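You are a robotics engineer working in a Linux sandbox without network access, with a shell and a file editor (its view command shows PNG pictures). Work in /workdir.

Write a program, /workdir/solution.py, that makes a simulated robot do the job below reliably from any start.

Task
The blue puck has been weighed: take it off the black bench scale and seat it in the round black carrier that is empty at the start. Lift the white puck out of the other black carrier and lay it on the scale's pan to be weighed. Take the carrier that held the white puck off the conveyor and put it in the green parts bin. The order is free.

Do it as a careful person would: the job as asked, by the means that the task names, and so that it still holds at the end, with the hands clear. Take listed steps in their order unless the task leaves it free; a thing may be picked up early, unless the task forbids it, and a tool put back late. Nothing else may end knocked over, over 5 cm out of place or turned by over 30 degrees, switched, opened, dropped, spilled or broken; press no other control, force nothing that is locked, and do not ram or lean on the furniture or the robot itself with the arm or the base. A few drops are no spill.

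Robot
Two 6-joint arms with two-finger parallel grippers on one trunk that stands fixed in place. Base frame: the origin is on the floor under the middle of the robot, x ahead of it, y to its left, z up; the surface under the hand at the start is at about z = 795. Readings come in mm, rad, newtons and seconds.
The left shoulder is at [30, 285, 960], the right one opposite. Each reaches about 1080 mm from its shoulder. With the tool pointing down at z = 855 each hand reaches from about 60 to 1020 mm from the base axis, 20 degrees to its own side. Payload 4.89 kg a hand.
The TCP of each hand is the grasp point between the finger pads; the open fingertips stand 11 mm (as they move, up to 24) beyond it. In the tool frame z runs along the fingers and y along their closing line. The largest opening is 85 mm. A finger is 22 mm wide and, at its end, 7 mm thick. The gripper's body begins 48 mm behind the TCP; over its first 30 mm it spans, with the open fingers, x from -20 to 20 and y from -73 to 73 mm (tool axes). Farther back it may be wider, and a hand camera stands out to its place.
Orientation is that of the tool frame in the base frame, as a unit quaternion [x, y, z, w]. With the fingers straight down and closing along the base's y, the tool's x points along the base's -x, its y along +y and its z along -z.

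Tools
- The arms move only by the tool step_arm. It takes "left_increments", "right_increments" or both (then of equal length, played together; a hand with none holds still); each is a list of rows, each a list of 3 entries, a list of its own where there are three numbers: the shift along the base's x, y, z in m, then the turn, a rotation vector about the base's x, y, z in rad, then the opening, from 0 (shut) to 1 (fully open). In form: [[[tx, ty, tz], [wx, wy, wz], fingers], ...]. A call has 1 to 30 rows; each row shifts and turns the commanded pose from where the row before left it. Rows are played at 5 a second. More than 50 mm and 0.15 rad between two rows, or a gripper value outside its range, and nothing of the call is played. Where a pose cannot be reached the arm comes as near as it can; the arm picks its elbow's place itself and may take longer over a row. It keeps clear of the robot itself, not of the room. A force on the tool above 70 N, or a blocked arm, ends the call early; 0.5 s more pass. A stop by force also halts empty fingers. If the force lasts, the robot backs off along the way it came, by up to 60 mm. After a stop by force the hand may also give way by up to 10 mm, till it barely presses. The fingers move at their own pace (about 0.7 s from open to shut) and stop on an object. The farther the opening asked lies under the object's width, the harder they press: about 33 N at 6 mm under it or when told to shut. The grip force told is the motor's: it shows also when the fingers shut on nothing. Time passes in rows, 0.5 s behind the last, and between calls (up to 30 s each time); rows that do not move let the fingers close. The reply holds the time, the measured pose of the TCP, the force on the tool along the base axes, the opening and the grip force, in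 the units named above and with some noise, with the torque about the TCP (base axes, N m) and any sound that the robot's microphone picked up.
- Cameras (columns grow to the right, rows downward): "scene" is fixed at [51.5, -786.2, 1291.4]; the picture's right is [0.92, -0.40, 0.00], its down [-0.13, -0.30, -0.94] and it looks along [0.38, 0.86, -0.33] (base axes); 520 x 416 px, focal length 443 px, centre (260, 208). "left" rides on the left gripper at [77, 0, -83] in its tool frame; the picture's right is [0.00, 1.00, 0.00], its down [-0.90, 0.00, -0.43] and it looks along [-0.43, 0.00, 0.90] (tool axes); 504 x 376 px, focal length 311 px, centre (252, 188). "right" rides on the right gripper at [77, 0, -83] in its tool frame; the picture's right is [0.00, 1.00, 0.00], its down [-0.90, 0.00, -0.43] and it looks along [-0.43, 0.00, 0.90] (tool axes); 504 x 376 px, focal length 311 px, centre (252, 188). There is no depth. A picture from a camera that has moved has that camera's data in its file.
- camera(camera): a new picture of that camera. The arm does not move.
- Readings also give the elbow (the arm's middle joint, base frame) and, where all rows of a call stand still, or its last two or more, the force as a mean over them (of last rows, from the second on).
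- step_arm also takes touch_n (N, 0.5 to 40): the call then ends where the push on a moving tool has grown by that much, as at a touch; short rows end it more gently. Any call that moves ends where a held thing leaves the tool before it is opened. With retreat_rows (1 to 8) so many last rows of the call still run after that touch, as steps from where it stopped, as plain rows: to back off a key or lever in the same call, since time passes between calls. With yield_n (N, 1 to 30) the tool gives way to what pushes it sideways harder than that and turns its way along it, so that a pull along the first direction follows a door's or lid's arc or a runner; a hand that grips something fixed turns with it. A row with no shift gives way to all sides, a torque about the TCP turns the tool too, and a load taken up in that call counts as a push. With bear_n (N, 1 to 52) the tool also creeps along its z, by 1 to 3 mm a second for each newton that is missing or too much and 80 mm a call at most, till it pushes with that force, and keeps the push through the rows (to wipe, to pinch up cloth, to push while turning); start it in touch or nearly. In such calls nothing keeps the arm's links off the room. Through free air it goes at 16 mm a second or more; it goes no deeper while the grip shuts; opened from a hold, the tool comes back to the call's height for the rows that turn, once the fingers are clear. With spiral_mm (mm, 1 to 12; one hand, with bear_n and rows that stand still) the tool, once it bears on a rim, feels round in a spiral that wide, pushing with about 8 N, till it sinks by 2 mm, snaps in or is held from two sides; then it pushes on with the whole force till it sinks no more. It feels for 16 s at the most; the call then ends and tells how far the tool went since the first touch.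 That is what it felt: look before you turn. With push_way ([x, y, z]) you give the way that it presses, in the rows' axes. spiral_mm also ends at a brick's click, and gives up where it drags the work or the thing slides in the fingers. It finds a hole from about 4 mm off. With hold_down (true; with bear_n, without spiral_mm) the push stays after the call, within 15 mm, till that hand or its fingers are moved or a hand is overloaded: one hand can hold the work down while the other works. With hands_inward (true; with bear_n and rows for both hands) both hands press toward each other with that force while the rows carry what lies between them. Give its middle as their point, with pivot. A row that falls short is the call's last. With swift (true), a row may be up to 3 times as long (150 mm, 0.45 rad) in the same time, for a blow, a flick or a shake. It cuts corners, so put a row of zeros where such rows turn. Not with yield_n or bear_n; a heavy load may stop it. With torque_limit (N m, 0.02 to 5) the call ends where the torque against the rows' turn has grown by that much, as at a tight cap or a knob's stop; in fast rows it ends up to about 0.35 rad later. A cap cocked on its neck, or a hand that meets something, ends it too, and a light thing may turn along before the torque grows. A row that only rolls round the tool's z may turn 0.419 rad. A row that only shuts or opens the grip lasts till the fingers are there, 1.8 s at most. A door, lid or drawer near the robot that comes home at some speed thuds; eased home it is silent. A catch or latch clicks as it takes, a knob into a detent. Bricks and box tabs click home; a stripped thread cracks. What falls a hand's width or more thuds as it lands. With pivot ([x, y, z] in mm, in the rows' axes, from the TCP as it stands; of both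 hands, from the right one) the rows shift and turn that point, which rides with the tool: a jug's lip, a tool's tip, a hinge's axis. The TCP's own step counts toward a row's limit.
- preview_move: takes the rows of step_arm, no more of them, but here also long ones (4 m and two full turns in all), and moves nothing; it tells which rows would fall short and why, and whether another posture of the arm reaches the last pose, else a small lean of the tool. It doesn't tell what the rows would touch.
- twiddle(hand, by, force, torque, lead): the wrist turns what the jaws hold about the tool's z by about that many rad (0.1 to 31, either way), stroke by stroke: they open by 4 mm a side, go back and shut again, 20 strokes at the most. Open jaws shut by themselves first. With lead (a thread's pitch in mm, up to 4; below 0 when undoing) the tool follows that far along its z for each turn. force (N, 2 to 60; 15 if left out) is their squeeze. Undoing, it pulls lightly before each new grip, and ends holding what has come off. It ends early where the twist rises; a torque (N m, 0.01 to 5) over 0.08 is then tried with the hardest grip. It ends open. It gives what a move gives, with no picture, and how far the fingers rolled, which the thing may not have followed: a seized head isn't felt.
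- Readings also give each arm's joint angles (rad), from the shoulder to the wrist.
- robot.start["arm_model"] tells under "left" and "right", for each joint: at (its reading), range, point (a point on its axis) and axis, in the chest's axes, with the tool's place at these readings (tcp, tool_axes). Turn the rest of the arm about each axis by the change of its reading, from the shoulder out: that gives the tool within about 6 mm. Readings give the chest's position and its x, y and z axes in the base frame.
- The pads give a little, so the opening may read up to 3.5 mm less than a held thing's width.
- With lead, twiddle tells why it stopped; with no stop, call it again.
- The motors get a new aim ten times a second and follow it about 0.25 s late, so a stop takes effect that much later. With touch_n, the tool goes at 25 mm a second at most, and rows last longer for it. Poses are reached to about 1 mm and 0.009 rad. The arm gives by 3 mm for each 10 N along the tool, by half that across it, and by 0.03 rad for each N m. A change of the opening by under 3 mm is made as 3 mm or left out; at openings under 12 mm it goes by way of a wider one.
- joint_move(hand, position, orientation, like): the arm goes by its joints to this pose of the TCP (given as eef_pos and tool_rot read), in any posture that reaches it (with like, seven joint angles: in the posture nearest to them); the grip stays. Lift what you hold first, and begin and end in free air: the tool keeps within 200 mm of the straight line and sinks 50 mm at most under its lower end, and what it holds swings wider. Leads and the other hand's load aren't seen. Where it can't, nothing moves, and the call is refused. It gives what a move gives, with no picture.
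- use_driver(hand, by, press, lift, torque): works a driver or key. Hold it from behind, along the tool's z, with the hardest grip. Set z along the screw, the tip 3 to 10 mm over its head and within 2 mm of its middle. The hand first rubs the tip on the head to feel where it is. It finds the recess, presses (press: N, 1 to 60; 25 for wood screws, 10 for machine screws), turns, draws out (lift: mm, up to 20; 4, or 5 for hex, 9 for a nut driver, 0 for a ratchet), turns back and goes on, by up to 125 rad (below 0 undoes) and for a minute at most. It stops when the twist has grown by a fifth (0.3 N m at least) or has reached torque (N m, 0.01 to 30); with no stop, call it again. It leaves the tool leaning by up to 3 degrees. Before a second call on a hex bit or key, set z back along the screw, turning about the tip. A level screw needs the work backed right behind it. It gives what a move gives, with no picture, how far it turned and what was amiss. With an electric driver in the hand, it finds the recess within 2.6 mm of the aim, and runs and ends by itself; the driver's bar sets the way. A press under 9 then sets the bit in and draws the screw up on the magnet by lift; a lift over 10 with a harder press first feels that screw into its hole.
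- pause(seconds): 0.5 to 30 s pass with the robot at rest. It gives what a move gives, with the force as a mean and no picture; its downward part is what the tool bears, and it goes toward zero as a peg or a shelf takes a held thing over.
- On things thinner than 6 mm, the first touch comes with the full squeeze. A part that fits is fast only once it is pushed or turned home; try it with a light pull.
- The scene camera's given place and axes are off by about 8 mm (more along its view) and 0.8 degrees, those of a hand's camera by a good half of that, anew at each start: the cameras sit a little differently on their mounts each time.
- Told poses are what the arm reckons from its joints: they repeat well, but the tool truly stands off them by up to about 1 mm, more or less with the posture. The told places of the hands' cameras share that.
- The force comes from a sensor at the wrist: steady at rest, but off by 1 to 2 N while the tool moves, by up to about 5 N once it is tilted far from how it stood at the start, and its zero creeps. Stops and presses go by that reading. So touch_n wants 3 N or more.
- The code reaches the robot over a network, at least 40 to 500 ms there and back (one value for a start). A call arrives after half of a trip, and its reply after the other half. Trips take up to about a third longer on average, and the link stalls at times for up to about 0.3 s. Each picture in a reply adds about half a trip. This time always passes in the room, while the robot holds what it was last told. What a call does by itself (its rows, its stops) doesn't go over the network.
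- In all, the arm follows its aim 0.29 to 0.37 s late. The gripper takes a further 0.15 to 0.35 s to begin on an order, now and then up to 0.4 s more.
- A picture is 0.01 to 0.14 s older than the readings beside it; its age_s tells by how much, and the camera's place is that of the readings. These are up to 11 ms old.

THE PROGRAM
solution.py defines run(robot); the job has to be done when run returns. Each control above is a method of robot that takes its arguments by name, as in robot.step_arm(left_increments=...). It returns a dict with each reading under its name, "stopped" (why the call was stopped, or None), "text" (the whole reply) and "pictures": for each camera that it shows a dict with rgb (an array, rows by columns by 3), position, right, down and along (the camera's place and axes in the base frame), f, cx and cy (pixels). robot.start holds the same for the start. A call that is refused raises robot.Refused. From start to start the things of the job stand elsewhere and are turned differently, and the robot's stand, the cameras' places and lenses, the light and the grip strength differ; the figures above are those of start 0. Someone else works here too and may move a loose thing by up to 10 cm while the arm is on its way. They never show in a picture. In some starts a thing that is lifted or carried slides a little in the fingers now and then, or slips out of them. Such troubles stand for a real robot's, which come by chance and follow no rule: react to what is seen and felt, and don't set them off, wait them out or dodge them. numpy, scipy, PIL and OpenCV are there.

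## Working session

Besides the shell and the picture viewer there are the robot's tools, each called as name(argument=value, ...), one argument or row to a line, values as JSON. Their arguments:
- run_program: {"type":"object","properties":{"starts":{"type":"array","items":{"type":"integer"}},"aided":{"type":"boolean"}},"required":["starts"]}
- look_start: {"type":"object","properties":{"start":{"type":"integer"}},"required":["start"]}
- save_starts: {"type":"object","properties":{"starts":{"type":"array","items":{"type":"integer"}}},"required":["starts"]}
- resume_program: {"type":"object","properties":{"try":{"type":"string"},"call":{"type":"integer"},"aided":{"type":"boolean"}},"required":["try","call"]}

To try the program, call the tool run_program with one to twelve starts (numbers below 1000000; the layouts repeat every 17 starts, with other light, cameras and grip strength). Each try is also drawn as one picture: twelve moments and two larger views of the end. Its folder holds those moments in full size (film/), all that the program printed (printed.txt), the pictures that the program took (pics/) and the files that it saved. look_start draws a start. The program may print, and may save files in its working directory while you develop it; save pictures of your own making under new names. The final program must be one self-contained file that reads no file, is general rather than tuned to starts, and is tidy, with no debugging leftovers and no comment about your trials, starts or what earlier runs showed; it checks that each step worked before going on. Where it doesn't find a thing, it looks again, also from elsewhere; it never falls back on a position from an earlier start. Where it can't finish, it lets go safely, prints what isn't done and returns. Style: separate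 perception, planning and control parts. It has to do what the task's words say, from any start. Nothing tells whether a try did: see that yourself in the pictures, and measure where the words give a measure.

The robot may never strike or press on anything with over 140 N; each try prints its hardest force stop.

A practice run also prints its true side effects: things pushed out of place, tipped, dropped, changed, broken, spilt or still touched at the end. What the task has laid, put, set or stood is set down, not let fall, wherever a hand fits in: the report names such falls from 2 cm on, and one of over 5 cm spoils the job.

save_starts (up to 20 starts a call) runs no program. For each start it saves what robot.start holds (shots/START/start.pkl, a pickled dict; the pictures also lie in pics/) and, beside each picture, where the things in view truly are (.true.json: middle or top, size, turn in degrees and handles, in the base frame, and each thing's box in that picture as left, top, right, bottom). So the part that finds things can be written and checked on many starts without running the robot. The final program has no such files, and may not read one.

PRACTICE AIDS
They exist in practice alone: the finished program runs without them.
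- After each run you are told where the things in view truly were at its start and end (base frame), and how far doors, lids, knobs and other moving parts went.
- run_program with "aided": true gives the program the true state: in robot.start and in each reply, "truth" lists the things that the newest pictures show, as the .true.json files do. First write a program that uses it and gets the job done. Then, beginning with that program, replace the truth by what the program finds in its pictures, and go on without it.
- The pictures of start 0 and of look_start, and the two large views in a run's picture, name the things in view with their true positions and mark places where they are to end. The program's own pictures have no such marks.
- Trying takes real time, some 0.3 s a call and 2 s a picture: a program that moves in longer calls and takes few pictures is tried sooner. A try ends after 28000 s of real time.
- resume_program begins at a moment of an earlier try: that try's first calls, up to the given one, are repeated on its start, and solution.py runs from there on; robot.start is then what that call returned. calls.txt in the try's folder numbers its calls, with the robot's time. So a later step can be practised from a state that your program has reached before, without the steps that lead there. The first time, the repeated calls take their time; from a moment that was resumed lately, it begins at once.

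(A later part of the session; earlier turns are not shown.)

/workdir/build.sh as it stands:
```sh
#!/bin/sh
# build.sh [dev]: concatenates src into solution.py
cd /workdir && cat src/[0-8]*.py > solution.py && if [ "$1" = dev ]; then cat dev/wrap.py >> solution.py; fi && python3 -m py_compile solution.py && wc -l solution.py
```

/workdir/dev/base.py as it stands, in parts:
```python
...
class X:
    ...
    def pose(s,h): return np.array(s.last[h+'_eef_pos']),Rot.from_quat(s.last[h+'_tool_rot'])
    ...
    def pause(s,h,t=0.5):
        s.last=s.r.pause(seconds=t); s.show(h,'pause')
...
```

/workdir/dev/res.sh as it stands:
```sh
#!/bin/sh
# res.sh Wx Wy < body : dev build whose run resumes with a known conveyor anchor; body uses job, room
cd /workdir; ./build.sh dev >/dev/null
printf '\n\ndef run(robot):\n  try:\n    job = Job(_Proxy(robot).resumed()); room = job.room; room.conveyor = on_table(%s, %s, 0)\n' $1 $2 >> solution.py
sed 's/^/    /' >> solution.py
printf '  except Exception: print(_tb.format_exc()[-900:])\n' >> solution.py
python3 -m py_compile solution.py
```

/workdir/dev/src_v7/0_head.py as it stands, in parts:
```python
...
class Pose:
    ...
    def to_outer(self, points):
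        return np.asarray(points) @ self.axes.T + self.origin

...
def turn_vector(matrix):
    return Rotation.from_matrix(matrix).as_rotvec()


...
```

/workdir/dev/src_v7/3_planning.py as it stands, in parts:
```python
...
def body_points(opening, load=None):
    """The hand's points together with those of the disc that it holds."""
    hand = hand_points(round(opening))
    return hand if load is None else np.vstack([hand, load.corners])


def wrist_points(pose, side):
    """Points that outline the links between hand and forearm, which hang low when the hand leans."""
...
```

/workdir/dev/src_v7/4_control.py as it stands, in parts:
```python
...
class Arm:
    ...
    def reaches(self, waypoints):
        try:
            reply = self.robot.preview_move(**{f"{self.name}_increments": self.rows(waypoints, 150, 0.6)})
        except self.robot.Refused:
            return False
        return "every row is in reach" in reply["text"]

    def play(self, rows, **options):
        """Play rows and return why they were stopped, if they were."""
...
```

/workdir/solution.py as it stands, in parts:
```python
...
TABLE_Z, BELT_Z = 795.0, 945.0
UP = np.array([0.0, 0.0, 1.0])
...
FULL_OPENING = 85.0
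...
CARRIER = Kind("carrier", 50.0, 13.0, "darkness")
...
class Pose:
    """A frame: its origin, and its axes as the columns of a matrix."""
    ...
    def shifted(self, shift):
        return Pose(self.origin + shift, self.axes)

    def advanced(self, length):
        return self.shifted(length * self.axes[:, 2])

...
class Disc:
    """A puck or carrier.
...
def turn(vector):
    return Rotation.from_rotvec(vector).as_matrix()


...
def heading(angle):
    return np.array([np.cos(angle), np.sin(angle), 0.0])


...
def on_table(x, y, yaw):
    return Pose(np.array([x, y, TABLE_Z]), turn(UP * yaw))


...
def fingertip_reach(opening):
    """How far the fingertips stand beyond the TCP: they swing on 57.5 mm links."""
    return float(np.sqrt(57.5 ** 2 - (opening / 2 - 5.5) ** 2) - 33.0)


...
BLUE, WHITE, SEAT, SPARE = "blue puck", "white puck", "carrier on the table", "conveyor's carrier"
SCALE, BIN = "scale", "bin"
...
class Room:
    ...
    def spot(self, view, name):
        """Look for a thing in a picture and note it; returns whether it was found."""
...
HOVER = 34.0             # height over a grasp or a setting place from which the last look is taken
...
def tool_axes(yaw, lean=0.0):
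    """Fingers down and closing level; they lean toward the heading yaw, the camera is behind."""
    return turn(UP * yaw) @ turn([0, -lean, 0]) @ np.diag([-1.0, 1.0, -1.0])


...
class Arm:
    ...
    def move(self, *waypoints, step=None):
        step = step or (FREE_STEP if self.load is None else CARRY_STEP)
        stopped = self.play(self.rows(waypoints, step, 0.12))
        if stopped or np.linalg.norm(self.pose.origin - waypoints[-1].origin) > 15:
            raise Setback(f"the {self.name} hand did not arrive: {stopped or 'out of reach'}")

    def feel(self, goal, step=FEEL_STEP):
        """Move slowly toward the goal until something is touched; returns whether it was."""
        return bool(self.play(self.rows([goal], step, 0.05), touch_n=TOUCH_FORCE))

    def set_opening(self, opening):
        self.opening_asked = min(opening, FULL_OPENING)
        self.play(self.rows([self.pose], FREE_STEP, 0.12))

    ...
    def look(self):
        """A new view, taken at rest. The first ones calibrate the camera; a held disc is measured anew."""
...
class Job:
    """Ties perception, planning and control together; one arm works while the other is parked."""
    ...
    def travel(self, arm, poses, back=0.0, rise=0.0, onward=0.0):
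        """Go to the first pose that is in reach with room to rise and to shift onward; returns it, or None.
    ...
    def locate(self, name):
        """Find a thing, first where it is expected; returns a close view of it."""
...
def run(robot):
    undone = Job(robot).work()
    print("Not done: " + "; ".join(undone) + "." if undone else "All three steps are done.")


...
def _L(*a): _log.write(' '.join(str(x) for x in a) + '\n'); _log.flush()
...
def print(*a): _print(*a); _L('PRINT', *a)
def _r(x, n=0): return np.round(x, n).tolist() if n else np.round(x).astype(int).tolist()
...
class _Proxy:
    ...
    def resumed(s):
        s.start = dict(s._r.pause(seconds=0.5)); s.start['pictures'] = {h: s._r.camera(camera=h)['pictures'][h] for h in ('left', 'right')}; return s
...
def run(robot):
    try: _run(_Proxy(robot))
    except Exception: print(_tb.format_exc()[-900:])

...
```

run_program(
  starts=[2],
  aided=true,
)

```text
start 2: the program ran to its end; ended at 179 s after 126 calls; force stops 0; side effects: carrier was pushed out of place; picture: runs/044_start2/film.png
truly, at the start (base frame, mm): puck middle [538.0, -135.0, 822.0], turned -90.0 degrees; carrier top [617.0, -356.0, 803.0], turned 138.0 degrees; puck middle [846.0, 114.0, 963.0], turned -90.0 degrees; bench scale pan top [538.0, -135.0, 813.0], turned -90.0 degrees; puck carrier middle [846.0, 114.0, 952.0], turned -90.0 degrees; good bin top [435.0, 261.0, 799.0], turned 18.0 degrees; bench scale tare button middle [434.0, -190.0, 814.0], slid to -0.0 (shut 0.0, open 2.0); puck carrier middle [617.0, -356.0, 801.0], turned 138.0 degrees; start button middle [739.0, -355.0, 874.0], slid to -0.0 (shut 0.0, open 4.0); bench scale middle [520.0, -135.0, 804.0], turned -90.0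 degrees; parts bin middle [435.0, 261.0, 857.0], turned 18.0 degrees; stop button middle [739.0, -417.0, 874.0], slid to -0.0 (shut 0.0, open 4.0); reset button middle [739.0, -479.0, 874.0], slid to -0.0 (shut 0.0, open 4.0)
truly, at the end (base frame, mm): puck middle [538.0, -135.0, 822.0], turned -90.0 degrees; carrier top [540.0, -743.0, 803.0], turned 167.0 degrees; puck middle [846.0, 114.0, 963.0], turned -90.0 degrees; bench scale pan top [538.0, -135.0, 813.0], turned -90.0 degrees; puck carrier middle [846.0, 114.0, 952.0], turned -90.0 degrees; good bin top [435.0, 261.0, 799.0], turned 18.0 degrees; puck carrier middle [540.0, -743.0, 801.0], turned 167.0 degrees; ring gauge middle [630.0, -806.0, 802.0], turned -70.0 degrees; zero button middle [739.0, -665.0, 874.0], slid to -0.0 (shut 0.0, open 4.0); emergency stop knob middle [815.0, -652.0, 901.0], slid to 0.0 (shut 0.0, open 8.0); six-well puck tray middle [820.0, -920.0, 801.0], turned -90.0 degrees; speed dial middle [840.0, -560.0, 881.0], turned to 0.0 degrees (shut -60.0, open 60.0); main switch middle [897.0, -652.0, 881.0], turned to 0.0 degrees (shut -90.0, open 0.0); parts bin middle [435.0, 261.0, 857.0], turned 18.0 degrees; camera hold switch middle [840.0, -465.0, 881.0], turned to -30.0 degrees (shut -30.0, open 30.0)
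truly, parts that move: bench scale tare button slides from 0 (shut) to 2 (open) mm: -0 at the start, -0 to -0 on the way, -0 at the end; start button slides from 0 (shut) to 4 (open) mm: -0 at the start, -0 to -0 on the way, -0 at the end; stop button slides from 0 (shut) to 4 (open) mm: -0 at the start, -0 to -0 on the way, -0 at the end; reset button slides from 0 (shut) to 4 (open) mm: -0 at the start, -0 to -0 on the way, -0 at the end; read button slides from 0 (shut) to 4 (open) mm: -0 at the start, -0 to -0 on the way, -0 at the end; direction switch turns from -30 (shut) to 30 (open) degrees: -30 at the start, -30 to -30 on the way, -30 at the end; camera hold switch turns from -30 (shut) to 30 (open) degrees: -30 at the start, -30 to -30 on the way, -30 at the end; speed dial turns from -60 (shut) to 60 (open) degrees: 0 at the start, 0 to 0 on the way, 0 at the end
```

```bash
cd /workdir; sed -n '/TRUTH 0/,$p' runs/044_start2/log.txt | grep -v "spot\|preview" | cut -c1-190 | sed 's/| .*//' | head -120
```

```text
TRUTH 0 [([617.0, -356.0, 801.0], 0)]
CANDS right 3
33 t43.2 right 5  [624.1, -342.7, 848.6] yaw -30 tip 6 F [0.5, 0.5, 0.4] o 85.3 
35 PIC 6 right [624.2, -342.7, 848.6]  
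FLIP right -30 -1 [622.5, -346.5, 814.7]
36 t45.9 right 1  [625.2, -343.5, 848.8] yaw -30 tip 6 F [1.1, -0.2, -0.2] o 85.3 
37 t49.6 right 15 {'touch_n': 4.0} [622.5, -347.2, 812.8] yaw -30 tip 7 F [0.3, -0.8, 0.8] o 85.3 stopped in row 15 (right hand): the force on the tool changed by as much as was 
38 t51.2 right 4 {'bear_n': 12, 'push_way': [0, 0, -1]} [622.5, -347.1, 812.0] yaw -30 tip 8 F [-1.8, -0.7, 11.9] o 85.7 
OFF [-0.0, -0.6, -2.7]
39 t53.2 right 4 {'bear_n': 12, 'push_way': [0, 0, -1]} [622.0, -347.8, 812.9] yaw -30 tip 8 F [-0.3, -1.9, 11.3] o 83.3 
OFF [-0.9, -1.9, -3.5]
40 t55.0 right 4 {'bear_n': 12, 'push_way': [0, 0, -1]} [618.5, -353.7, 819.7] yaw -30 tip 10 F [-0.1, -1.0, 4.4] o 83.3 
OFF [-0.2, -0.6, -12.9]
42 PIC 7 right [618.8, -353.6, 819.4]  
TRUTH [([622.0, -347.0, 801.0], 0)]
43 t59.9 right 12 {'bear_n': 12, 'push_way': [0, 0, -1]} [598.6, -389.0, 839.0] yaw -29 tip 56 F [6.1, 14.3, 35.1] o 76.5 
OFF [2.7, 3.6, -20.9]
45 PIC 8 right [598.6, -389.0, 839.1]  
TRUTH [([615.0, -359.0, 801.0], 0)]
46 t64.6 right 11 {'bear_n': 12, 'push_way': [0, 0, -1]} [556.9, -459.3, 841.5] yaw -31 tip 58 F [4.7, 7.7, 19.0] o 78.5 
OFF [-1.2, -1.2, -24.6]
48 PIC 9 right [556.8, -459.3, 841.5]  
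TRUTH [([569.0, -427.0, 802.0], 0)]
49 t68.8 right 9  [529.8, -505.6, 928.6] yaw -30 tip 59 F [1.6, 0.0, 0.9] o 80.2 
51 t71.9 right 10  [574.5, -456.8, 963.3] yaw 0 tip 0 F [0.5, -0.3, -0.8] o 80.2 
52 t73.2 right 1  [574.4, -456.8, 963.3] yaw 0 tip 0 F [0.7, -0.2, -0.7] o 85.3 
54 PIC 10 right [574.4, -456.9, 963.3]  
TRUTH 1 [([561.0, -440.0, 801.0], 0)]
CANDS right 22
57 t77.7 right 3  [560.3, -424.8, 848.2] yaw 0 tip 7 F [0.6, -0.2, 0.0] o 85.3 
59 PIC 11 right [560.1, -425.0, 848.1]  
FLIP right 0 -1 [560.8, -429.5, 814.7]
60 t80.4 right 1  [560.7, -425.7, 847.9] yaw 0 tip 7 F [0.6, 0.2, 0.0] o 85.3 
61 t84.1 right 14 {'touch_n': 4.0} [561.4, -429.5, 812.9] yaw 0 tip 7 F [0.2, -0.5, 0.8] o 85.3 stopped in row 14 (right hand): the force on the tool changed by as much as was 
62 t85.7 right 4 {'bear_n': 12, 'push_way': [0, 0, -1]} [561.7, -429.2, 812.1] yaw 0 tip 7 F [-3.2, -1.8, 11.4] o 85.7 
OFF [0.9, 0.3, -2.6]
63 t88.3 right 4 {'bear_n': 12, 'push_way': [0, 0, -1]} [562.1, -430.1, 812.8] yaw 0 tip 8 F [-3.1, -1.5, 13.5] o 83.3 
OFF [1.3, -1.3, -3.6]
64 t89.9 right 4 {'bear_n': 12, 'push_way': [0, 0, -1]} [560.3, -436.5, 818.4] yaw 0 tip 11 F [-0.5, 0.5, 3.8] o 83.0 
OFF [-0.5, 0.6, -14.2]
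66 PIC 12 right [560.4, -436.7, 818.4]  
TRUTH [([561.0, -433.0, 801.0], 0)]
67 t95.6 right 12 {'bear_n': 12, 'push_way': [0, 0, -1]} [561.4, -478.2, 839.8] yaw 0 tip 56 F [0.3, 15.6, 38.8] o 76.2 
OFF [0.6, 4.5, -20.1]
69 PIC 13 right [561.4, -478.2, 839.8]  
TRUTH [([562.0, -450.0, 802.0], 0)]
70 t100.3 right 11 {'bear_n': 12, 'push_way': [0, 0, -1]} [559.8, -560.4, 842.9] yaw 0 tip 59 F [1.2, 7.7, 16.4] o 79.2 
OFF [-1.0, -2.1, -23.2]
72 PIC 14 right [559.7, -560.4, 842.9]  
TRUTH [([558.0, -535.0, 802.0], 0)]
73 t104.3 right 8  [560.5, -613.3, 930.2] yaw 0 tip 59 F [-0.8, 1.0, 1.0] o 79.9 
75 t107.3 right 9  [573.2, -557.4, 961.9] yaw 0 tip 0 F [-0.1, 0.1, -0.5] o 79.9 
76 t108.5 right 1  [573.2, -557.3, 961.9] yaw 0 tip 0 F [-0.1, 0.3, 0.0] o 85.3 
78 PIC 15 right [573.2, -557.3, 961.9]  
TRUTH 2 [([558.0, -547.0, 801.0], 0)]
CANDS right 22
81 t113.1 right 3  [558.8, -530.9, 848.1] yaw 0 tip 6 F [0.6, -0.4, 0.4] o 85.3 
83 PIC 16 right [558.9, -531.1, 848.4]  
FLIP right 0 -1 [558.9, -536.3, 814.7]
84 t115.8 right 1  [558.5, -532.9, 848.2] yaw 0 tip 7 F [0.6, 0.4, 0.2] o 85.3 
85 t119.4 right 14 {'touch_n': 4.0} [559.0, -536.7, 812.9] yaw 0 tip 7 F [1.3, 0.4, 0.4] o 85.3 stopped in row 14 (right hand): the force on the tool changed by as much as was 
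86 t121.0 right 4 {'bear_n': 12, 'push_way': [0, 0, -1]} [558.9, -536.9, 811.8] yaw 0 tip 7 F [-0.8, -0.1, 10.8] o 85.7 
OFF [0.0, -0.6, -2.9]
87 t122.8 right 4 {'bear_n': 12, 'push_way': [0, 0, -1]} [559.2, -537.3, 812.8] yaw 0 tip 8 F [-1.0, -1.5, 11.7] o 83.0 
OFF [0.3, -1.7, -3.6]
88 t125.1 right 4 {'bear_n': 12, 'push_way': [0, 0, -1]} [559.3, -543.9, 819.3] yaw 0 tip 10 F [0.7, -1.0, 4.2] o 83.6 
OFF [0.4, 0.0, -13.3]
90 PIC 17 right [559.3, -543.9, 819.3]  
TRUTH [([559.0, -537.0, 801.0], 0)]
91 t129.9 right 12 {'bear_n': 12, 'push_way': [0, 0, -1]} [558.8, -584.1, 838.8] yaw 0 tip 56 F [-0.3, 19.4, 38.7] o 75.1 
OFF [-0.1, 5.4, -21.1]
93 PIC 18 right [558.8, -584.0, 839.0]  
TRUTH [([558.0, -548.0, 801.0], 0)]
94 t134.6 right 11 {'bear_n': 12, 'push_way': [0, 0, -1]} [557.9, -667.7, 842.5] yaw 0 tip 58 F [-1.5, 7.1, 15.3] o 80.2 
OFF [-1.0, -2.6, -23.6]
96 PIC 19 right [557.9, -667.7, 842.5]  
TRUTH [([555.0, -635.0, 801.0], 0)]
97 t138.7 right 8  [557.8, -721.4, 930.1] yaw 0 tip 59 F [-0.7, 0.7, 0.8] o 80.9 
99 t141.7 right 9  [571.9, -663.5, 962.8] yaw 0 tip 0 F [1.0, -0.2, -0.2] o 80.9 
100 t142.9 right 1  [571.7, -663.3, 962.9] yaw 0 tip 0 F [0.4, 0.1, -0.3] o 85.3 
102 PIC 20 right [571.7, -663.3, 962.9]  
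TRUTH 3 [([556.0, -647.0, 801.0], 0)]
CANDS right 22
105 t147.5 right 3  [556.2, -630.8, 848.1] yaw 0 tip 6 F [1.3, 0.1, 0.4] o 85.3 
107 PIC 21 right [556.3, -630.9, 848.1]  
FLIP right 0 -1 [556.0, -635.3, 814.7]
108 t150.2 right 1  [556.1, -632.4, 848.2] yaw 0 tip 7 F [0.6, 0.2, 0.4] o 85.3 
109 t153.7 right 14 {'touch_n': 4.0} [556.2, -636.2, 813.1] yaw 0 tip 7 F [0.8, 0.0, 1.0] o 85.3 stopped in row 14 (right hand): the force on the tool changed by as much as was 
110 t155.3 right 4 {'bear_n': 12, 'push_way': [0, 0, -1]} [556.3, -636.3, 811.8] yaw 0 tip 7 F [-0.9, 0.4, 11.8] o 85.7 
OFF [0.3, -1.0, -2.9]
111 t157.1 right 4 {'bear_n': 12, 'push_way': [0, 0, -1]} [556.4, -637.1, 812.6] yaw 0 tip 8 F [-1.4, -1.8, 12.6] o 83.3 
OFF [0.4, -2.5, -3.8]
112 t158.8 right 4 {'bear_n': 12, 'push_way': [0, 0, -1]} [556.1, -641.7, 818.7] yaw 0 tip 11 F [0.6, -0.6, 3.6] o 83.3 
OFF [0.1, 1.2, -13.9]
114 PIC 22 right [556.1, -641.7, 818.7]  
TRUTH [([557.0, -634.0, 801.0], 0)]
115 t164.2 right 12 {'bear_n': 12, 'push_way': [0, 0, -1]} [555.4, -686.7, 838.4] yaw 0 tip 55 F [-0.8, 8.6, 31.8] o 77.9 
OFF [-0.6, 1.8, -21.5]
117 PIC 23 right [555.4, -686.7, 838.4]  
TRUTH [([557.0, -653.0, 801.0], 0)]
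118 t168.9 right 11 {'bear_n': 12, 'push_way': [0, 0, -1]} [556.5, -762.9, 842.4] yaw 0 tip 59 F [-1.4, 9.5, 16.9] o 78.5 
OFF [0.5, 1.2, -23.7]
120 PIC 24 right [556.5, -763.0, 842.4]  
TRUTH [([553.0, -727.0, 801.0], 0)]
121 t173.0 right 8  [556.5, -817.7, 928.2] yaw 0 tip 60 F [-0.5, 0.4, 1.1] o 79.9 
123 t176.0 right 9  [568.3, -762.0, 963.1] yaw 0 tip 0 F [0.3, -0.4, -0.7] o 79.9 
124 t177.4 right 1  [569.2, -762.8, 963.1] yaw 0 tip 0 F [-0.1, -0.6, -1.1] o 85.3 
126 PIC 25 right [569.2, -762.8, 963.2]  
TRUTH end [([540.0, -743.0, 801.0], 0)]
```

```bash
cd /workdir; cat > dev/flip_lib.py <<'EOF'

def flip_poses(carrier, yaw, side, o=80.0, b=4.0, a1=64, a2=108, gap=2.0, da=4):
    way = heading(yaw + side * np.pi / 2)
    foot = np.array([*carrier.centre[:2], TABLE_Z]) + CARRIER.radius * way
    across = np.cross(UP, way)
    slant = np.arcsin((CARRIER.height - b) / o)
    axes = turn(-slant * across) @ tool_axes(yaw)
    tip = foot - 2 * CARRIER.radius * way + b * UP
    def hand(tip, axes, o):
        return Pose(tip + side * axes[:, 1] * o / 2 - axes[:, 2] * fingertip_reach(o), axes)
    start = hand(tip - gap * way, axes, FULL_OPENING)
    poses = []
    for a in np.arange(0, a2 + 1, da):
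        t = foot + turn(np.radians(min(a, 90)) * across) @ (tip - foot)
        if a > 90:
            p2 = foot + CARRIER.height * way
            t = p2 + turn(np.radians(a - 90) * across) @ (t - p2)
        poses.append(hand(t, turn(np.radians(min(a, a1)) * across) @ axes, o))
    return start, poses, way

def state(P, arm, tag=''):
    r = P._r.pause(seconds=0.5); h = arm.name
    t = P._r.camera(camera=h)['truth']
    R = Rotation.from_quat(r[h + '_tool_rot']).as_matrix()
    _L('ST', tag, r[h + '_eef_pos'], 'roll', round(np.degrees(np.arcsin(R[2, 1])), 1), 'F', r[h + '_wrist_force'], 'T', r[h + '_ft_torque'], 'o', r[h + '_opening'], 'g', r[h + '_gripper_force'],
       [(x['centre'], x.get('tilt'), x.get('foot_top_z')) for x in t if x['name'] == 'puck carrier' and np.linalg.norm(np.array(x['centre']) - arm.pose.origin) < 200])
EOF
cat > dev/rf.sh <<'EOF'
#!/bin/sh
# like res.sh, with flip_lib
cd /workdir; ./build.sh dev >/dev/null; cat dev/flip_lib.py >> solution.py
printf '\n\ndef run(robot):\n  try:\n    P = _Proxy(robot).resumed(); job = Job(P); room = job.room; room.conveyor = on_table(%s, %s, 0)\n' $1 $2 >> solution.py
sed 's/^/    /' >> solution.py
printf '  except Exception: print(_tb.format_exc()[-900:])\n' >> solution.py
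python3 -m py_compile solution.py
EOF
chmod +x dev/rf.sh
dev/rf.sh 846 214 <<'EOF'
arm = job.left; job.parked.add(job.right)
room.things[BIN] = on_table(395, 380, np.radians(-2)); room.things[SCALE] = on_table(520, -35, 0)
room.things[SPARE] = Disc(CARRIER, np.array([631., 372, 801.5]), UP)
arm.set_opening(85)
job.locate(SPARE)
start, poses, way = flip_poses(room.things[SPARE], 0.0, -1)
job.travel(arm, [start], back=HOVER)
room.spot(arm.look(), SPARE)
start, poses, way = flip_poses(room.things[SPARE], 0.0, -1, da=3)
arm.move(start.advanced(-HOVER))
arm.feel(start.advanced(8))
state(P, arm, 'touch')
arm.move(start.shifted(-4.5 * UP), step=2); state(P, arm, 'press')
arm.opening_asked = 80
arm.move(poses[0].shifted(-4.5 * UP), step=2); state(P, arm, 'closed')
for i, p in enumerate(poses[1:10]):
    arm.move(p.shifted(-4.5 * UP)); state(P, arm, 3 * i + 3)
EOF
```

```text
(no output)
```

resume_program(
  try="042_start109",
  call=146,
  aided=true,
)

```text
start 109: the program ran to its end; ended at 229 s after 23 calls; force stops 0; side effects: carrier is still touched; picture: runs/045_start109/film.png
truly, at the start (base frame, mm): puck middle [538.0, -35.0, 822.0], turned -90.0 degrees; carrier top [484.0, -203.0, 803.0], turned 0.0 degrees; puck middle [846.0, 214.0, 963.0], turned -90.0 degrees; bench scale pan top [538.0, -35.0, 813.0], turned -90.0 degrees; puck carrier middle [846.0, 214.0, 952.0], turned -90.0 degrees; good bin top [395.0, 380.0, 799.0], turned -2.0 degrees; parts bin middle [395.0, 380.0, 857.0], turned -2.0 degrees; start button middle [739.0, -255.0, 874.0], slid to -0.0 (shut 0.0, open 4.0); puck carrier middle [484.0, -203.0, 801.0], turned 0.0 degrees; bench scale tare button middle [434.0, -90.0, 814.0], slid to -0.0 (shut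 0.0, open 2.0); stop button middle [739.0, -317.0, 874.0], slid to -0.0 (shut 0.0, open 4.0); bench scale middle [520.0, -35.0, 804.0], turned -90.0 degrees; reset button middle [739.0, -379.0, 874.0], slid to -0.0 (shut 0.0, open 4.0); direction switch middle [840.0, -270.0, 881.0], turned to -30.0 degrees (shut -30.0, open 30.0)
truly, at the end (base frame, mm): puck middle [484.0, -203.0, 812.0], turned -86.0 degrees; carrier top [484.0, -203.0, 803.0], turned 0.0 degrees; puck middle [540.0, -36.0, 822.0], turned -87.0 degrees; bench scale pan top [538.0, -35.0, 813.0], turned -90.0 degrees; puck carrier middle [631.0, 368.0, 801.0], turned -45.0 degrees; parts bin middle [394.0, 380.0, 857.0], turned -2.0 degrees; start button middle [739.0, -255.0, 874.0], slid to -0.0 (shut 0.0, open 4.0); bench scale middle [520.0, -35.0, 804.0], turned -90.0 degrees; puck carrier middle [484.0, -203.0, 801.0], turned 0.0 degrees
truly, parts that move: start button slides from 0 (shut) to 4 (open) mm: -0 at the start, -0 to -0 on the way, -0 at the end; bench scale tare button slides from 0 (shut) to 2 (open) mm: -0 at the start, -0 to -0 on the way, -0 at the end; stop button slides from 0 (shut) to 4 (open) mm: -0 at the start, -0 to -0 on the way, -0 at the end; reset button slides from 0 (shut) to 4 (open) mm: -0 at the start, -0 to -0 on the way, -0 at the end; direction switch turns from -30 (shut) to 30 (open) degrees: -30 at the start, -30 to -30 on the way, -30 at the end; jog button slides from 0 (shut) to 4 (open) mm: -0 at the start, -0 to -0 on the way, -0 at the end; read button slides from 0 (shut) to 4 (open) mm: -0 at the start, -0 to -0 on the way, -0 at the end; camera hold switch turns from -30 (shut) to 30 (open) degrees: -30 at the start, -30 to -30 on the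 way, -30 at the end
Traceback (most recent call last):
  File "solution.py", line 1730, in run
    arm.move(p.shifted(-4.5 * UP)); state(P, arm, 3 * i + 3)
    ~~~~~~~~^^^^^^^^^^^^^^^^^^^^^^
  File "solution.py", line 1182, in move
    raise Setback(f"the {self.name} hand did not arrive: {stopped or 'out of reach'}")
<run_path>.Setback: the left hand did not arrive: stopped in row 1 (left hand): the held thing left the tool; the commanded pose is now the measured one
```

```bash
cd /workdir; grep -E "^ST|spot" runs/045_start109/log.txt | cut -c1-220
```

```text
   spot conveyor's carrier [631.0, 371.8, 800.5] tilt 0 sup 0.97 0.0s
   spot conveyor's carrier [630.7, 372.0, 801.0] tilt 0 sup 0.97 0.0s
ST touch [630.4, 381.6, 813.6] roll -6.7 F [-0.4, 0.2, 0.4] T [-0.03, -0.07, 0.04] o 85.1 g 0.0 [([630.0, 372.0, 801.0], 180, [795.0, 808.0])]
ST press [630.6, 382.9, 813.1] roll -6.9 F [0.3, -1.5, 6.5] T [-0.37, -0.05, 0.05] o 85.1 g 0.1 [([631.0, 373.0, 801.0], 180, [795.0, 808.0])]
ST closed [630.6, 383.6, 814.4] roll -6.9 F [-1.9, -1.1, 11.8] T [-0.57, -0.01, -0.05] o 82.4 g 5.7 [([630.0, 368.0, 801.0], 180, [795.0, 808.0])]
```

```bash
cd /workdir; ls runs/045_start109/pics | tr '\n' ' '; python3 - <<'EOF'
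import glob, cv2, numpy as np
f=sorted(glob.glob('/workdir/runs/045_start109/pics/*left.png'))[-4:]
ims=[cv2.imread(x) for x in f]
cv2.imwrite('/workdir/dev/z.png', np.vstack([np.hstack(ims[:2]),np.hstack(ims[2:])]))
EOF
tail -12 runs/045_start109/log.txt | cut -c1-200
```

```text
178_left.json 178_left.png 179_right.json 179_right.png 185_left.json 185_left.png 189_left.json 189_left.png 193_left.json 193_left.png 197_left.json 197_left.png 200_left.json 200_left.png ST press [630.6, 382.9, 813.1] roll -6.9 F [0.3, -1.5, 6.5] T [-0.37, -0.05, 0.05] o 85.1 g 0.1 [([631.0, 373.0, 801.0], 180, [795.0, 808.0])]
13 t226.1 left 1  [631.6, 385.6, 816.6] yaw 0 tip 8 F [-0.4, 3.1, 16.6] o 76.3 
ST closed [630.6, 383.6, 814.4] roll -6.9 F [-1.9, -1.1, 11.8] T [-0.57, -0.01, -0.05] o 82.4 g 5.7 [([630.0, 368.0, 801.0], 180, [795.0, 808.0])]
14 t229.0 left 1  [631.2, 381.1, 816.4] yaw 0 tip 5 F [-0.8, 0.4, 2.9] o 81.2 stopped in row 1 (left hand): the held thing left the tool; the commanded pose i
PRINT Traceback (most recent call last):
  File "solution.py", line 1730, in run
    arm.move(p.shifted(-4.5 * UP)); state(P, arm, 3 * i + 3)
    ~~~~~~~~^^^^^^^^^^^^^^^^^^^^^^
  File "solution.py", line 1182, in move
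    raise Setback(f"the {self.name} hand did not arrive: {stopped or 'out of reach'}")
<run_path>.Setback: the left hand did not arrive: stopped in row 1 (left hand): the held thing left the tool; the commanded pose is now the measured one
```

View /workdir/dev/z.png

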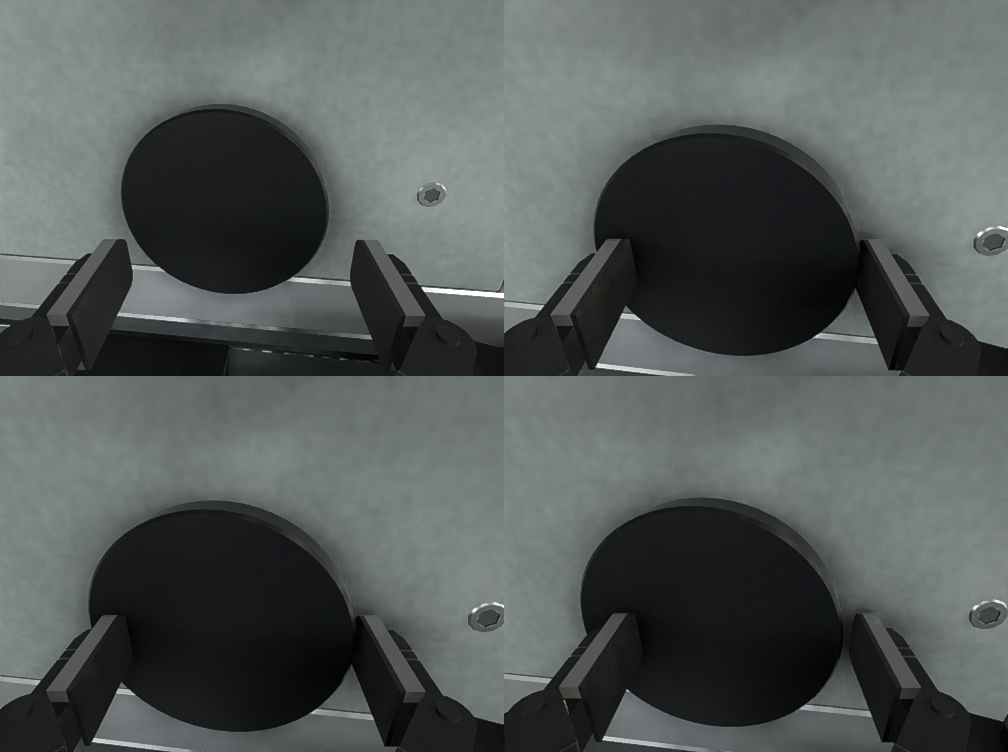

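```bash
cd /workdir; sed -n 186,192p runs/045_start109/calls.txt; dev/rf.sh 846 214 <<'EOF'
arm = job.left; job.parked.add(job.right)
room.things[BIN] = on_table(395, 380, np.radians(-2)); room.things[SCALE] = on_table(520, -35, 0)
room.things[SPARE] = Disc(CARRIER, np.array([630.7, 372, 801.5]), UP)
arm.set_opening(85)
start, poses, way = flip_poses(room.things[SPARE], 0.0, -1, o=83, b=7, gap=0.5, da=2)
job.travel(arm, [start], back=HOVER)
arm.move(start.advanced(-HOVER))
arm.feel(start.advanced(8))
state(P, arm, 'touch')
opt = dict(bear_n=45, push_way=[0, 0, -1], hold_down=True)
still = lambda n: [[[0, 0, 0], [0, 0, 0], arm.opening_asked / 85]] * n
def rel(ps): return [[((b.origin - a.origin) / 1000).tolist(), turn_vector(b.axes @ a.axes.T).tolist(), arm.opening_asked / 85] for a, b in zip(ps, ps[1:])]
arm.play(still(6), **opt); state(P, arm, 'press')
arm.opening_asked = 80
arm.play(still(8), **opt); state(P, arm, 'closed')
for i in range(0, 32, 4):
    arm.play(rel(poses[i:i + 5]), **opt); state(P, arm, 2 * i + 8)
EOF
```

```text
(no output)
```

resume_program(
  try="042_start109",
  call=146,
  aided=true,
)

```text
start 109: the program ran to its end; ended at 251 s after 40 calls; force stops 0; side effects: carrier is still touched; picture: runs/046_start109/film.png
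truly, at the start (base frame, mm): puck middle [538.0, -35.0, 822.0], turned -90.0 degrees; carrier top [484.0, -203.0, 803.0], turned 0.0 degrees; puck middle [846.0, 214.0, 963.0], turned -90.0 degrees; bench scale pan top [538.0, -35.0, 813.0], turned -90.0 degrees; puck carrier middle [846.0, 214.0, 952.0], turned -90.0 degrees; good bin top [395.0, 380.0, 799.0], turned -2.0 degrees; parts bin middle [395.0, 380.0, 857.0], turned -2.0 degrees; start button middle [739.0, -255.0, 874.0], slid to -0.0 (shut 0.0, open 4.0); puck carrier middle [484.0, -203.0, 801.0], turned 0.0 degrees; bench scale tare button middle [434.0, -90.0, 814.0], slid to -0.0 (shut 0.0, open 2.0); stop button middle [739.0, -317.0, 874.0], slid to -0.0 (shut 0.0, open 4.0); bench scale middle [520.0, -35.0, 804.0], turned -90.0 degrees; reset button middle [739.0, -379.0, 874.0], slid to -0.0 (shut 0.0, open 4.0); direction switch middle [840.0, -270.0, 881.0], turned to -30.0 degrees (shut -30.0, open 30.0)
truly, at the end (base frame, mm): puck middle [484.0, -203.0, 812.0], turned -86.0 degrees; carrier top [484.0, -203.0, 803.0], turned 0.0 degrees; puck middle [540.0, -36.0, 822.0], turned -87.0 degrees; bench scale pan top [538.0, -35.0, 813.0], turned -90.0 degrees; puck carrier middle [632.0, 334.0, 843.0], turned -21.0 degrees; parts bin middle [394.0, 380.0, 857.0], turned -2.0 degrees; bench scale middle [520.0, -35.0, 804.0], turned -90.0 degrees; start button middle [739.0, -255.0, 874.0], slid to -0.0 (shut 0.0, open 4.0); puck carrier middle [484.0, -203.0, 801.0], turned 0.0 degrees
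truly, parts that move: start button slides from 0 (shut) to 4 (open) mm: -0 at the start, -0 to -0 on the way, -0 at the end; bench scale tare button slides from 0 (shut) to 2 (open) mm: -0 at the start, -0 to -0 on the way, -0 at the end; stop button slides from 0 (shut) to 4 (open) mm: -0 at the start, -0 to -0 on the way, -0 at the end; reset button slides from 0 (shut) to 4 (open) mm: -0 at the start, -0 to -0 on the way, -0 at the end; direction switch turns from -30 (shut) to 30 (open) degrees: -30 at the start, -30 to -30 on the way, -30 at the end
```

```bash
cd /workdir; cut -c1-220 runs/046_start109/log.txt
```

```text
1 t207.3 left 1  [418.0, 360.5, 1003.7] yaw 0 tip 0 F [-0.5, 0.1, 0.2] o 85.1 
3 t210.1 left 8  [630.8, 384.1, 849.7] yaw 0 tip 4 F [-0.4, -0.1, 0.0] o 85.1 
4 t211.1 left 1  [630.4, 383.0, 849.5] yaw 0 tip 4 F [-0.4, 0.0, -0.7] o 85.1 
5 t214.5 left 14 {'touch_n': 4.0} [630.1, 380.1, 815.3] yaw 0 tip 4 F [-0.5, 0.5, 1.5] o 85.1 stopped in row 13 (left hand): the force on the tool changed by as much as was a
ST touch [630.1, 380.1, 815.4] roll -4.2 F [-0.5, 0.5, 1.4] T [-0.05, -0.08, 0.04] o 85.1 g 0.2 [([630.0, 372.0, 801.0], 180, [795.0, 808.0])]
6 t218.2 left 6 {'bear_n': 45, 'push_way': [0, 0, -1], 'hold_down': True} [630.5, 380.2, 812.7] yaw 0 tip 7 F [-9.3, -0.6, 43.1] o 85.7 
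ST press [630.5, 380.2, 812.6] roll -7.1 F [-9.3, -0.9, 42.8] T [-1.62, 0.22, -0.18] o 85.7 g 1.4 [([631.0, 372.0, 801.0], 180, [795.0, 808.0])]
7 t222.6 left 8 {'bear_n': 45, 'push_way': [0, 0, -1], 'hold_down': True} [630.6, 380.4, 812.3] yaw 0 tip 8 F [-10.2, 0.2, 44.2] o 85.7 
ST closed [630.6, 380.4, 812.3] roll -7.6 F [-10.1, -0.2, 43.8] T [-1.87, 0.2, -0.29] o 85.7 g 23.6 [([631.0, 372.0, 801.0], 180, [795.0, 808.0])]
8 t226.4 left 4 {'bear_n': 45, 'push_way': [0, 0, -1], 'hold_down': True} [631.2, 377.7, 818.4] yaw 0 tip 1 F [-11.9, 6.1, 49.1] o 85.7 
ST 8 [631.2, 377.6, 818.8] roll -0.6 F [-10.8, 5.9, 45.7] T [-2.46, 0.25, -0.58] o 85.7 g 31.5 [([631.0, 371.0, 807.0], 174, [793.0, 821.0])]
9 t229.7 left 4 {'bear_n': 45, 'push_way': [0, 0, -1], 'hold_down': True} [631.5, 373.4, 826.5] yaw 0 tip 8 F [-8.9, 9.3, 50.7] o 86.0 
ST 16 [631.6, 373.3, 826.7] roll 8.0 F [-10.3, 7.3, 47.9] T [-2.23, 0.37, -0.42] o 85.7 g 31.6 [([631.0, 369.0, 814.0], 165, [789.0, 839.0])]
10 t232.9 left 4 {'bear_n': 45, 'push_way': [0, 0, -1], 'hold_down': True} [631.8, 367.7, 833.9] yaw 0 tip 17 F [-10.0, 9.5, 50.2] o 86.0 
ST 24 [631.8, 367.5, 834.1] roll 17.0 F [-10.3, 9.3, 47.3] T [-1.62, 0.32, -0.54] o 86.0 g 31.4 [([631.0, 365.0, 821.0], 156, [786.0, 856.0])]
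11 t236.2 left 4 {'bear_n': 45, 'push_way': [0, 0, -1], 'hold_down': True} [631.8, 361.3, 840.2] yaw 0 tip 25 F [-9.6, 9.4, 49.4] o 86.0 
ST 32 [631.8, 361.1, 840.5] roll 25.7 F [-9.2, 8.7, 45.3] T [-1.14, 0.39, -0.35] o 86.0 g 31.5 [([632.0, 360.0, 827.0], 147, [783.0, 871.0])]
12 t239.4 left 4 {'bear_n': 45, 'push_way': [0, 0, -1], 'hold_down': True} [631.8, 353.3, 845.8] yaw 0 tip 34 F [-9.8, 9.2, 50.6] o 86.0 
ST 40 [631.9, 353.1, 845.9] roll 34.6 F [-9.1, 9.2, 47.4] T [-0.82, 0.44, -0.35] o 86.0 g 32.0 [([632.0, 355.0, 833.0], 138, [781.0, 884.0])]
13 t242.7 left 4 {'bear_n': 45, 'push_way': [0, 0, -1], 'hold_down': True} [632.2, 345.4, 850.2] yaw 0 tip 43 F [-5.8, 7.9, 48.9] o 86.0 
ST 48 [632.2, 345.2, 850.3] roll 43.1 F [-7.5, 7.6, 46.6] T [-0.36, 0.39, -0.29] o 86.0 g 31.7 [([632.0, 349.0, 837.0], 130, [779.0, 896.0])]
14 t245.9 left 4 {'bear_n': 45, 'push_way': [0, 0, -1], 'hold_down': True} [632.1, 336.4, 853.0] yaw 0 tip 52 F [-6.4, 6.7, 47.0] o 85.7 
ST 56 [632.3, 336.2, 853.0] roll 51.6 F [-5.6, 6.1, 46.2] T [0.02, 0.27, -0.17] o 85.7 g 31.5 [([632.0, 342.0, 840.0], 121, [777.0, 904.0])]
15 t249.1 left 4 {'bear_n': 45, 'push_way': [0, 0, -1], 'hold_down': True} [632.8, 327.0, 854.4] yaw 1 tip 60 F [-4.0, 4.0, 47.5] o 86.0 
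ST 64 [632.8, 327.0, 854.4] roll 59.7 F [-2.9, 2.7, 45.8] T [0.2, 0.12, -0.14] o 86.0 g 31.4 [([632.0, 334.0, 843.0], 113, [775.0, 910.0])]
```

```bash
cd /workdir
dev/rf.sh 846 214 <<'EOF'
arm = job.left; job.parked.add(job.right)
room.things[BIN] = on_table(395, 380, np.radians(-2)); room.things[SCALE] = on_table(520, -35, 0)
room.things[SPARE] = Disc(CARRIER, np.array([630.7, 372, 801.5]), UP)
arm.set_opening(85)
start, poses, way = flip_poses(room.things[SPARE], 0.0, -1, o=85, b=7, gap=0.5, da=4, a1=60, a2=108)
job.travel(arm, [start], back=HOVER)
arm.move(start.advanced(-HOVER))
arm.feel(start.advanced(8))
opt = dict(bear_n=45, push_way=[0, 0, -1])
still = lambda n: [[[0, 0, 0], [0, 0, 0], arm.opening_asked / 85]] * n
def rel(ps): return [[((b.origin - a.origin) / 1000).tolist(), turn_vector(b.axes @ a.axes.T).tolist(), arm.opening_asked / 85] for a, b in zip(ps, ps[1:])]
rows = still(5)
arm.opening_asked = 80
arm.play(rows + still(6) + rel(poses[:16]), **opt); state(P, arm, 'up')
arm.opening_asked = 85
opt['bear_n'] = 15
arm.play(still(4) + rel(poses[15:22]), **opt); state(P, arm, '84')
arm.play(rel(poses[21:]), **opt); state(P, arm, '108')
arm.move(arm.pose.advanced(-30), step=6); state(P, arm, 'back30')
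arm.move(arm.pose.advanced(-30), step=6); state(P, arm, 'back60')
arm.move(arm.pose.advanced(-30), step=6); state(P, arm, 'back90')
arm.move(arm.pose.shifted(60 * UP)); state(P, arm, 'up')
EOF
```

```text
(no output)
```

resume_program(
  try="042_start109",
  call=146,
  aided=true,
)

```text
start 109: the program ran to its end; ended at 244 s after 29 calls; force stops 0; side effects: none; picture: runs/047_start109/film.png
truly, at the start (base frame, mm): puck middle [538.0, -35.0, 822.0], turned -90.0 degrees; carrier top [484.0, -203.0, 803.0], turned 0.0 degrees; puck middle [846.0, 214.0, 963.0], turned -90.0 degrees; bench scale pan top [538.0, -35.0, 813.0], turned -90.0 degrees; puck carrier middle [846.0, 214.0, 952.0], turned -90.0 degrees; good bin top [395.0, 380.0, 799.0], turned -2.0 degrees; parts bin middle [395.0, 380.0, 857.0], turned -2.0 degrees; start button middle [739.0, -255.0, 874.0], slid to -0.0 (shut 0.0, open 4.0); puck carrier middle [484.0, -203.0, 801.0], turned 0.0 degrees; bench scale tare button middle [434.0, -90.0, 814.0], slid to -0.0 (shut 0.0, open 2.0); stop button middle [739.0, -317.0, 874.0], slid to -0.0 (shut 0.0, open 4.0); bench scale middle [520.0, -35.0, 804.0], turned -90.0 degrees; reset button middle [739.0, -379.0, 874.0], slid to -0.0 (shut 0.0, open 4.0); direction switch middle [840.0, -270.0, 881.0], turned to -30.0 degrees (shut -30.0, open 30.0)
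truly, at the end (base frame, mm): puck middle [484.0, -203.0, 812.0], turned -86.0 degrees; carrier top [484.0, -203.0, 803.0], turned 0.0 degrees; puck middle [540.0, -36.0, 822.0], turned -87.0 degrees; bench scale pan top [538.0, -35.0, 813.0], turned -90.0 degrees; puck carrier middle [628.0, 266.0, 801.0], turned -45.0 degrees; bench scale middle [520.0, -35.0, 804.0], turned -90.0 degrees; parts bin middle [394.0, 380.0, 857.0], turned -2.0 degrees; bench scale tare button middle [434.0, -90.0, 814.0], slid to -0.0 (shut 0.0, open 2.0); start button middle [739.0, -255.0, 874.0], slid to -0.0 (shut 0.0, open 4.0); puck carrier middle [484.0, -203.0, 801.0], turned 0.0 degrees
truly, parts that move: start button slides from 0 (shut) to 4 (open) mm: -0 at the start, -0 to -0 on the way, -0 at the end; bench scale tare button slides from 0 (shut) to 2 (open) mm: -0 at the start, -0 to -0 on the way, -0 at the end; stop button slides from 0 (shut) to 4 (open) mm: -0 at the start, -0 to -0 on the way, -0 at the end; reset button slides from 0 (shut) to 4 (open) mm: -0 at the start, -0 to -0 on the way, -0 at the end; direction switch turns from -30 (shut) to 30 (open) degrees: -30 at the start, -30 to -30 on the way, -30 at the end
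```

```bash
cd /workdir; cut -c1-220 runs/047_start109/log.txt
```

```text
1 t207.3 left 1  [418.0, 360.5, 1003.7] yaw 0 tip 0 F [-0.5, 0.2, 0.1] o 85.1 
3 t210.0 left 8  [629.8, 383.7, 849.6] yaw 0 tip 4 F [-0.4, 0.0, 0.3] o 85.1 
4 t211.1 left 1  [631.0, 383.2, 849.8] yaw 0 tip 4 F [-0.7, 0.1, -0.1] o 85.1 
5 t214.6 left 14 {'touch_n': 4.0} [631.0, 381.0, 815.6] yaw 0 tip 4 F [-0.3, 0.0, 1.1] o 85.1 stopped in row 14 (left hand): the force on the tool changed by as much as was a
6 t221.0 left 26 {'bear_n': 45, 'push_way': [0, 0, -1]} [633.1, 332.8, 853.6] yaw 0 tip 56 F [-5.6, 4.9, 51.0] o 86.0 
ST up [633.2, 332.7, 853.6] roll 56.1 F [-4.6, 3.9, 50.4] T [0.07, 0.26, -0.14] o 86.0 g 32.6 [([632.0, 339.0, 842.0], 118, [776.0, 907.0])]
7 t225.4 left 10 {'bear_n': 15, 'push_way': [0, 0, -1]} [632.4, 293.6, 854.7] yaw -1 tip 56 F [-0.4, 3.2, 12.6] o 85.7 
ST 84 [632.4, 293.5, 854.7] roll 56.5 F [-0.5, 2.1, 12.4] T [0.39, -0.1, -0.1] o 85.7 g 0.0 [([631.0, 300.0, 842.0], 117, [776.0, 908.0])]
8 t229.1 left 6 {'bear_n': 15, 'push_way': [0, 0, -1]} [632.5, 253.1, 854.4] yaw 0 tip 57 F [-0.2, 3.8, 17.6] o 85.7 
ST 108 [632.5, 252.9, 854.4] roll 56.5 F [-0.2, 2.7, 17.8] T [0.37, -0.06, -0.06] o 85.7 g 1.1 [([631.0, 260.0, 842.0], 117, [776.0, 908.0])]
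9 t232.6 left 5  [630.8, 226.5, 863.8] yaw -1 tip 56 F [-0.4, -1.9, -1.6] o 85.1 
ST back30 [630.9, 226.7, 863.7] roll 56.2 F [-0.4, -1.7, -1.6] T [0.32, -0.14, -0.06] o 85.1 g 0.1 [([628.0, 266.0, 801.0], 180, [795.0, 808.0])]
10 t236.2 left 6  [630.3, 201.2, 880.4] yaw -1 tip 56 F [-0.6, -2.6, -1.9] o 85.1 
ST back60 [630.4, 201.3, 880.3] roll 56.2 F [-0.6, -2.5, -1.9] T [0.42, -0.14, -0.08] o 85.1 g 0.1 [([628.0, 266.0, 801.0], 180, [795.0, 808.0])]
11 t239.8 left 6  [630.5, 176.6, 897.2] yaw -1 tip 56 F [-0.5, -1.5, -1.1] o 85.1 
ST back90 [630.6, 176.7, 897.1] roll 56.2 F [-0.5, -1.7, -1.4] T [0.29, -0.15, -0.09] o 85.1 g 0.2 [([628.0, 266.0, 801.0], 180, [795.0, 808.0])]
12 t242.7 left 2  [630.3, 176.0, 957.5] yaw -1 tip 56 F [-0.5, -2.2, -1.3] o 85.1 
ST up [630.3, 175.9, 957.3] roll 56.2 F [-0.6, -2.1, -1.5] T [0.34, -0.17, -0.1] o 85.1 g 0.0 [([628.0, 266.0, 801.0], 180, [795.0, 808.0])]
```

```bash
cd /workdir; dev/rf.sh 846 214 <<'EOF'
arm = job.left; job.parked.add(job.right)
room.things[BIN] = on_table(395, 380, np.radians(-2)); room.things[SCALE] = on_table(520, -35, 0)
room.things[SPARE] = Disc(CARRIER, np.array([630.7, 372, 801.5]), UP)
arm.set_opening(85)
start, poses, way = flip_poses(room.things[SPARE], 0.0, -1, o=85, b=7, gap=0.5, da=4, a1=72, a2=108)
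job.travel(arm, [start], back=HOVER)
_L('reach', arm.reaches([start] + poses[::3]), [round(wrist_points(p, 1)[:, 2].min()) for p in poses[::3]], [round(p.to_outer(body_points(85))[:, 2].min()) for p in poses[::3]])
arm.move(start.advanced(-HOVER))
arm.feel(start.advanced(8))
opt = dict(bear_n=45, push_way=[0, 0, -1])
still = lambda n: [[[0, 0, 0], [0, 0, 0], arm.opening_asked / 85]] * n
def rel(ps): return [[((b.origin - a.origin) / 1000).tolist(), turn_vector(b.axes @ a.axes.T).tolist(), arm.opening_asked / 85] for a, b in zip(ps, ps[1:])]
rows = still(5)
arm.opening_asked = 80
arm.play(rows + still(6) + rel(poses[:19]), **opt); state(P, arm, 'up')
arm.opening_asked = 85
opt['bear_n'] = 15
arm.play(still(4) + rel(poses[18:23]), **opt); state(P, arm, '88')
arm.play(rel(poses[22:]), **opt); state(P, arm, '108')
arm.move(arm.pose.advanced(-30), step=6); state(P, arm, 'back30')
arm.move(arm.pose.advanced(-30), step=6); state(P, arm, 'back60')
arm.move(arm.pose.advanced(-30), step=6); state(P, arm, 'back90')
arm.move(arm.pose.shifted(60 * UP)); state(P, arm, 'up')
EOF
```

```text
(no output)
```

resume_program(
  try="042_start109",
  call=146,
  aided=true,
)

```text
start 109: the program ran to its end; ended at 244 s after 30 calls; force stops 0; side effects: none; picture: runs/048_start109/film.png
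truly, at the start (base frame, mm): puck middle [538.0, -35.0, 822.0], turned -90.0 degrees; carrier top [484.0, -203.0, 803.0], turned 0.0 degrees; puck middle [846.0, 214.0, 963.0], turned -90.0 degrees; bench scale pan top [538.0, -35.0, 813.0], turned -90.0 degrees; puck carrier middle [846.0, 214.0, 952.0], turned -90.0 degrees; good bin top [395.0, 380.0, 799.0], turned -2.0 degrees; parts bin middle [395.0, 380.0, 857.0], turned -2.0 degrees; start button middle [739.0, -255.0, 874.0], slid to -0.0 (shut 0.0, open 4.0); puck carrier middle [484.0, -203.0, 801.0], turned 0.0 degrees; bench scale tare button middle [434.0, -90.0, 814.0], slid to -0.0 (shut 0.0, open 2.0); stop button middle [739.0, -317.0, 874.0], slid to -0.0 (shut 0.0, open 4.0); bench scale middle [520.0, -35.0, 804.0], turned -90.0 degrees; reset button middle [739.0, -379.0, 874.0], slid to -0.0 (shut 0.0, open 4.0); direction switch middle [840.0, -270.0, 881.0], turned to -30.0 degrees (shut -30.0, open 30.0)
truly, at the end (base frame, mm): puck middle [484.0, -203.0, 812.0], turned -86.0 degrees; carrier top [484.0, -203.0, 803.0], turned 0.0 degrees; puck middle [540.0, -36.0, 822.0], turned -87.0 degrees; bench scale pan top [538.0, -35.0, 813.0], turned -90.0 degrees; puck carrier middle [628.0, 286.0, 801.0], turned -45.0 degrees; bench scale middle [520.0, -35.0, 804.0], turned -90.0 degrees; parts bin middle [394.0, 380.0, 857.0], turned -2.0 degrees; bench scale tare button middle [434.0, -90.0, 814.0], slid to -0.0 (shut 0.0, open 2.0); start button middle [739.0, -255.0, 874.0], slid to -0.0 (shut 0.0, open 4.0); puck carrier middle [484.0, -203.0, 801.0], turned 0.0 degrees
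truly, parts that move: start button slides from 0 (shut) to 4 (open) mm: -0 at the start, -0 to -0 on the way, -0 at the end; bench scale tare button slides from 0 (shut) to 2 (open) mm: -0 at the start, -0 to -0 on the way, -0 at the end; stop button slides from 0 (shut) to 4 (open) mm: -0 at the start, -0 to -0 on the way, -0 at the end; reset button slides from 0 (shut) to 4 (open) mm: -0 at the start, -0 to -0 on the way, -0 at the end; direction switch turns from -30 (shut) to 30 (open) degrees: -30 at the start, -30 to -30 on the way, -30 at the end
```

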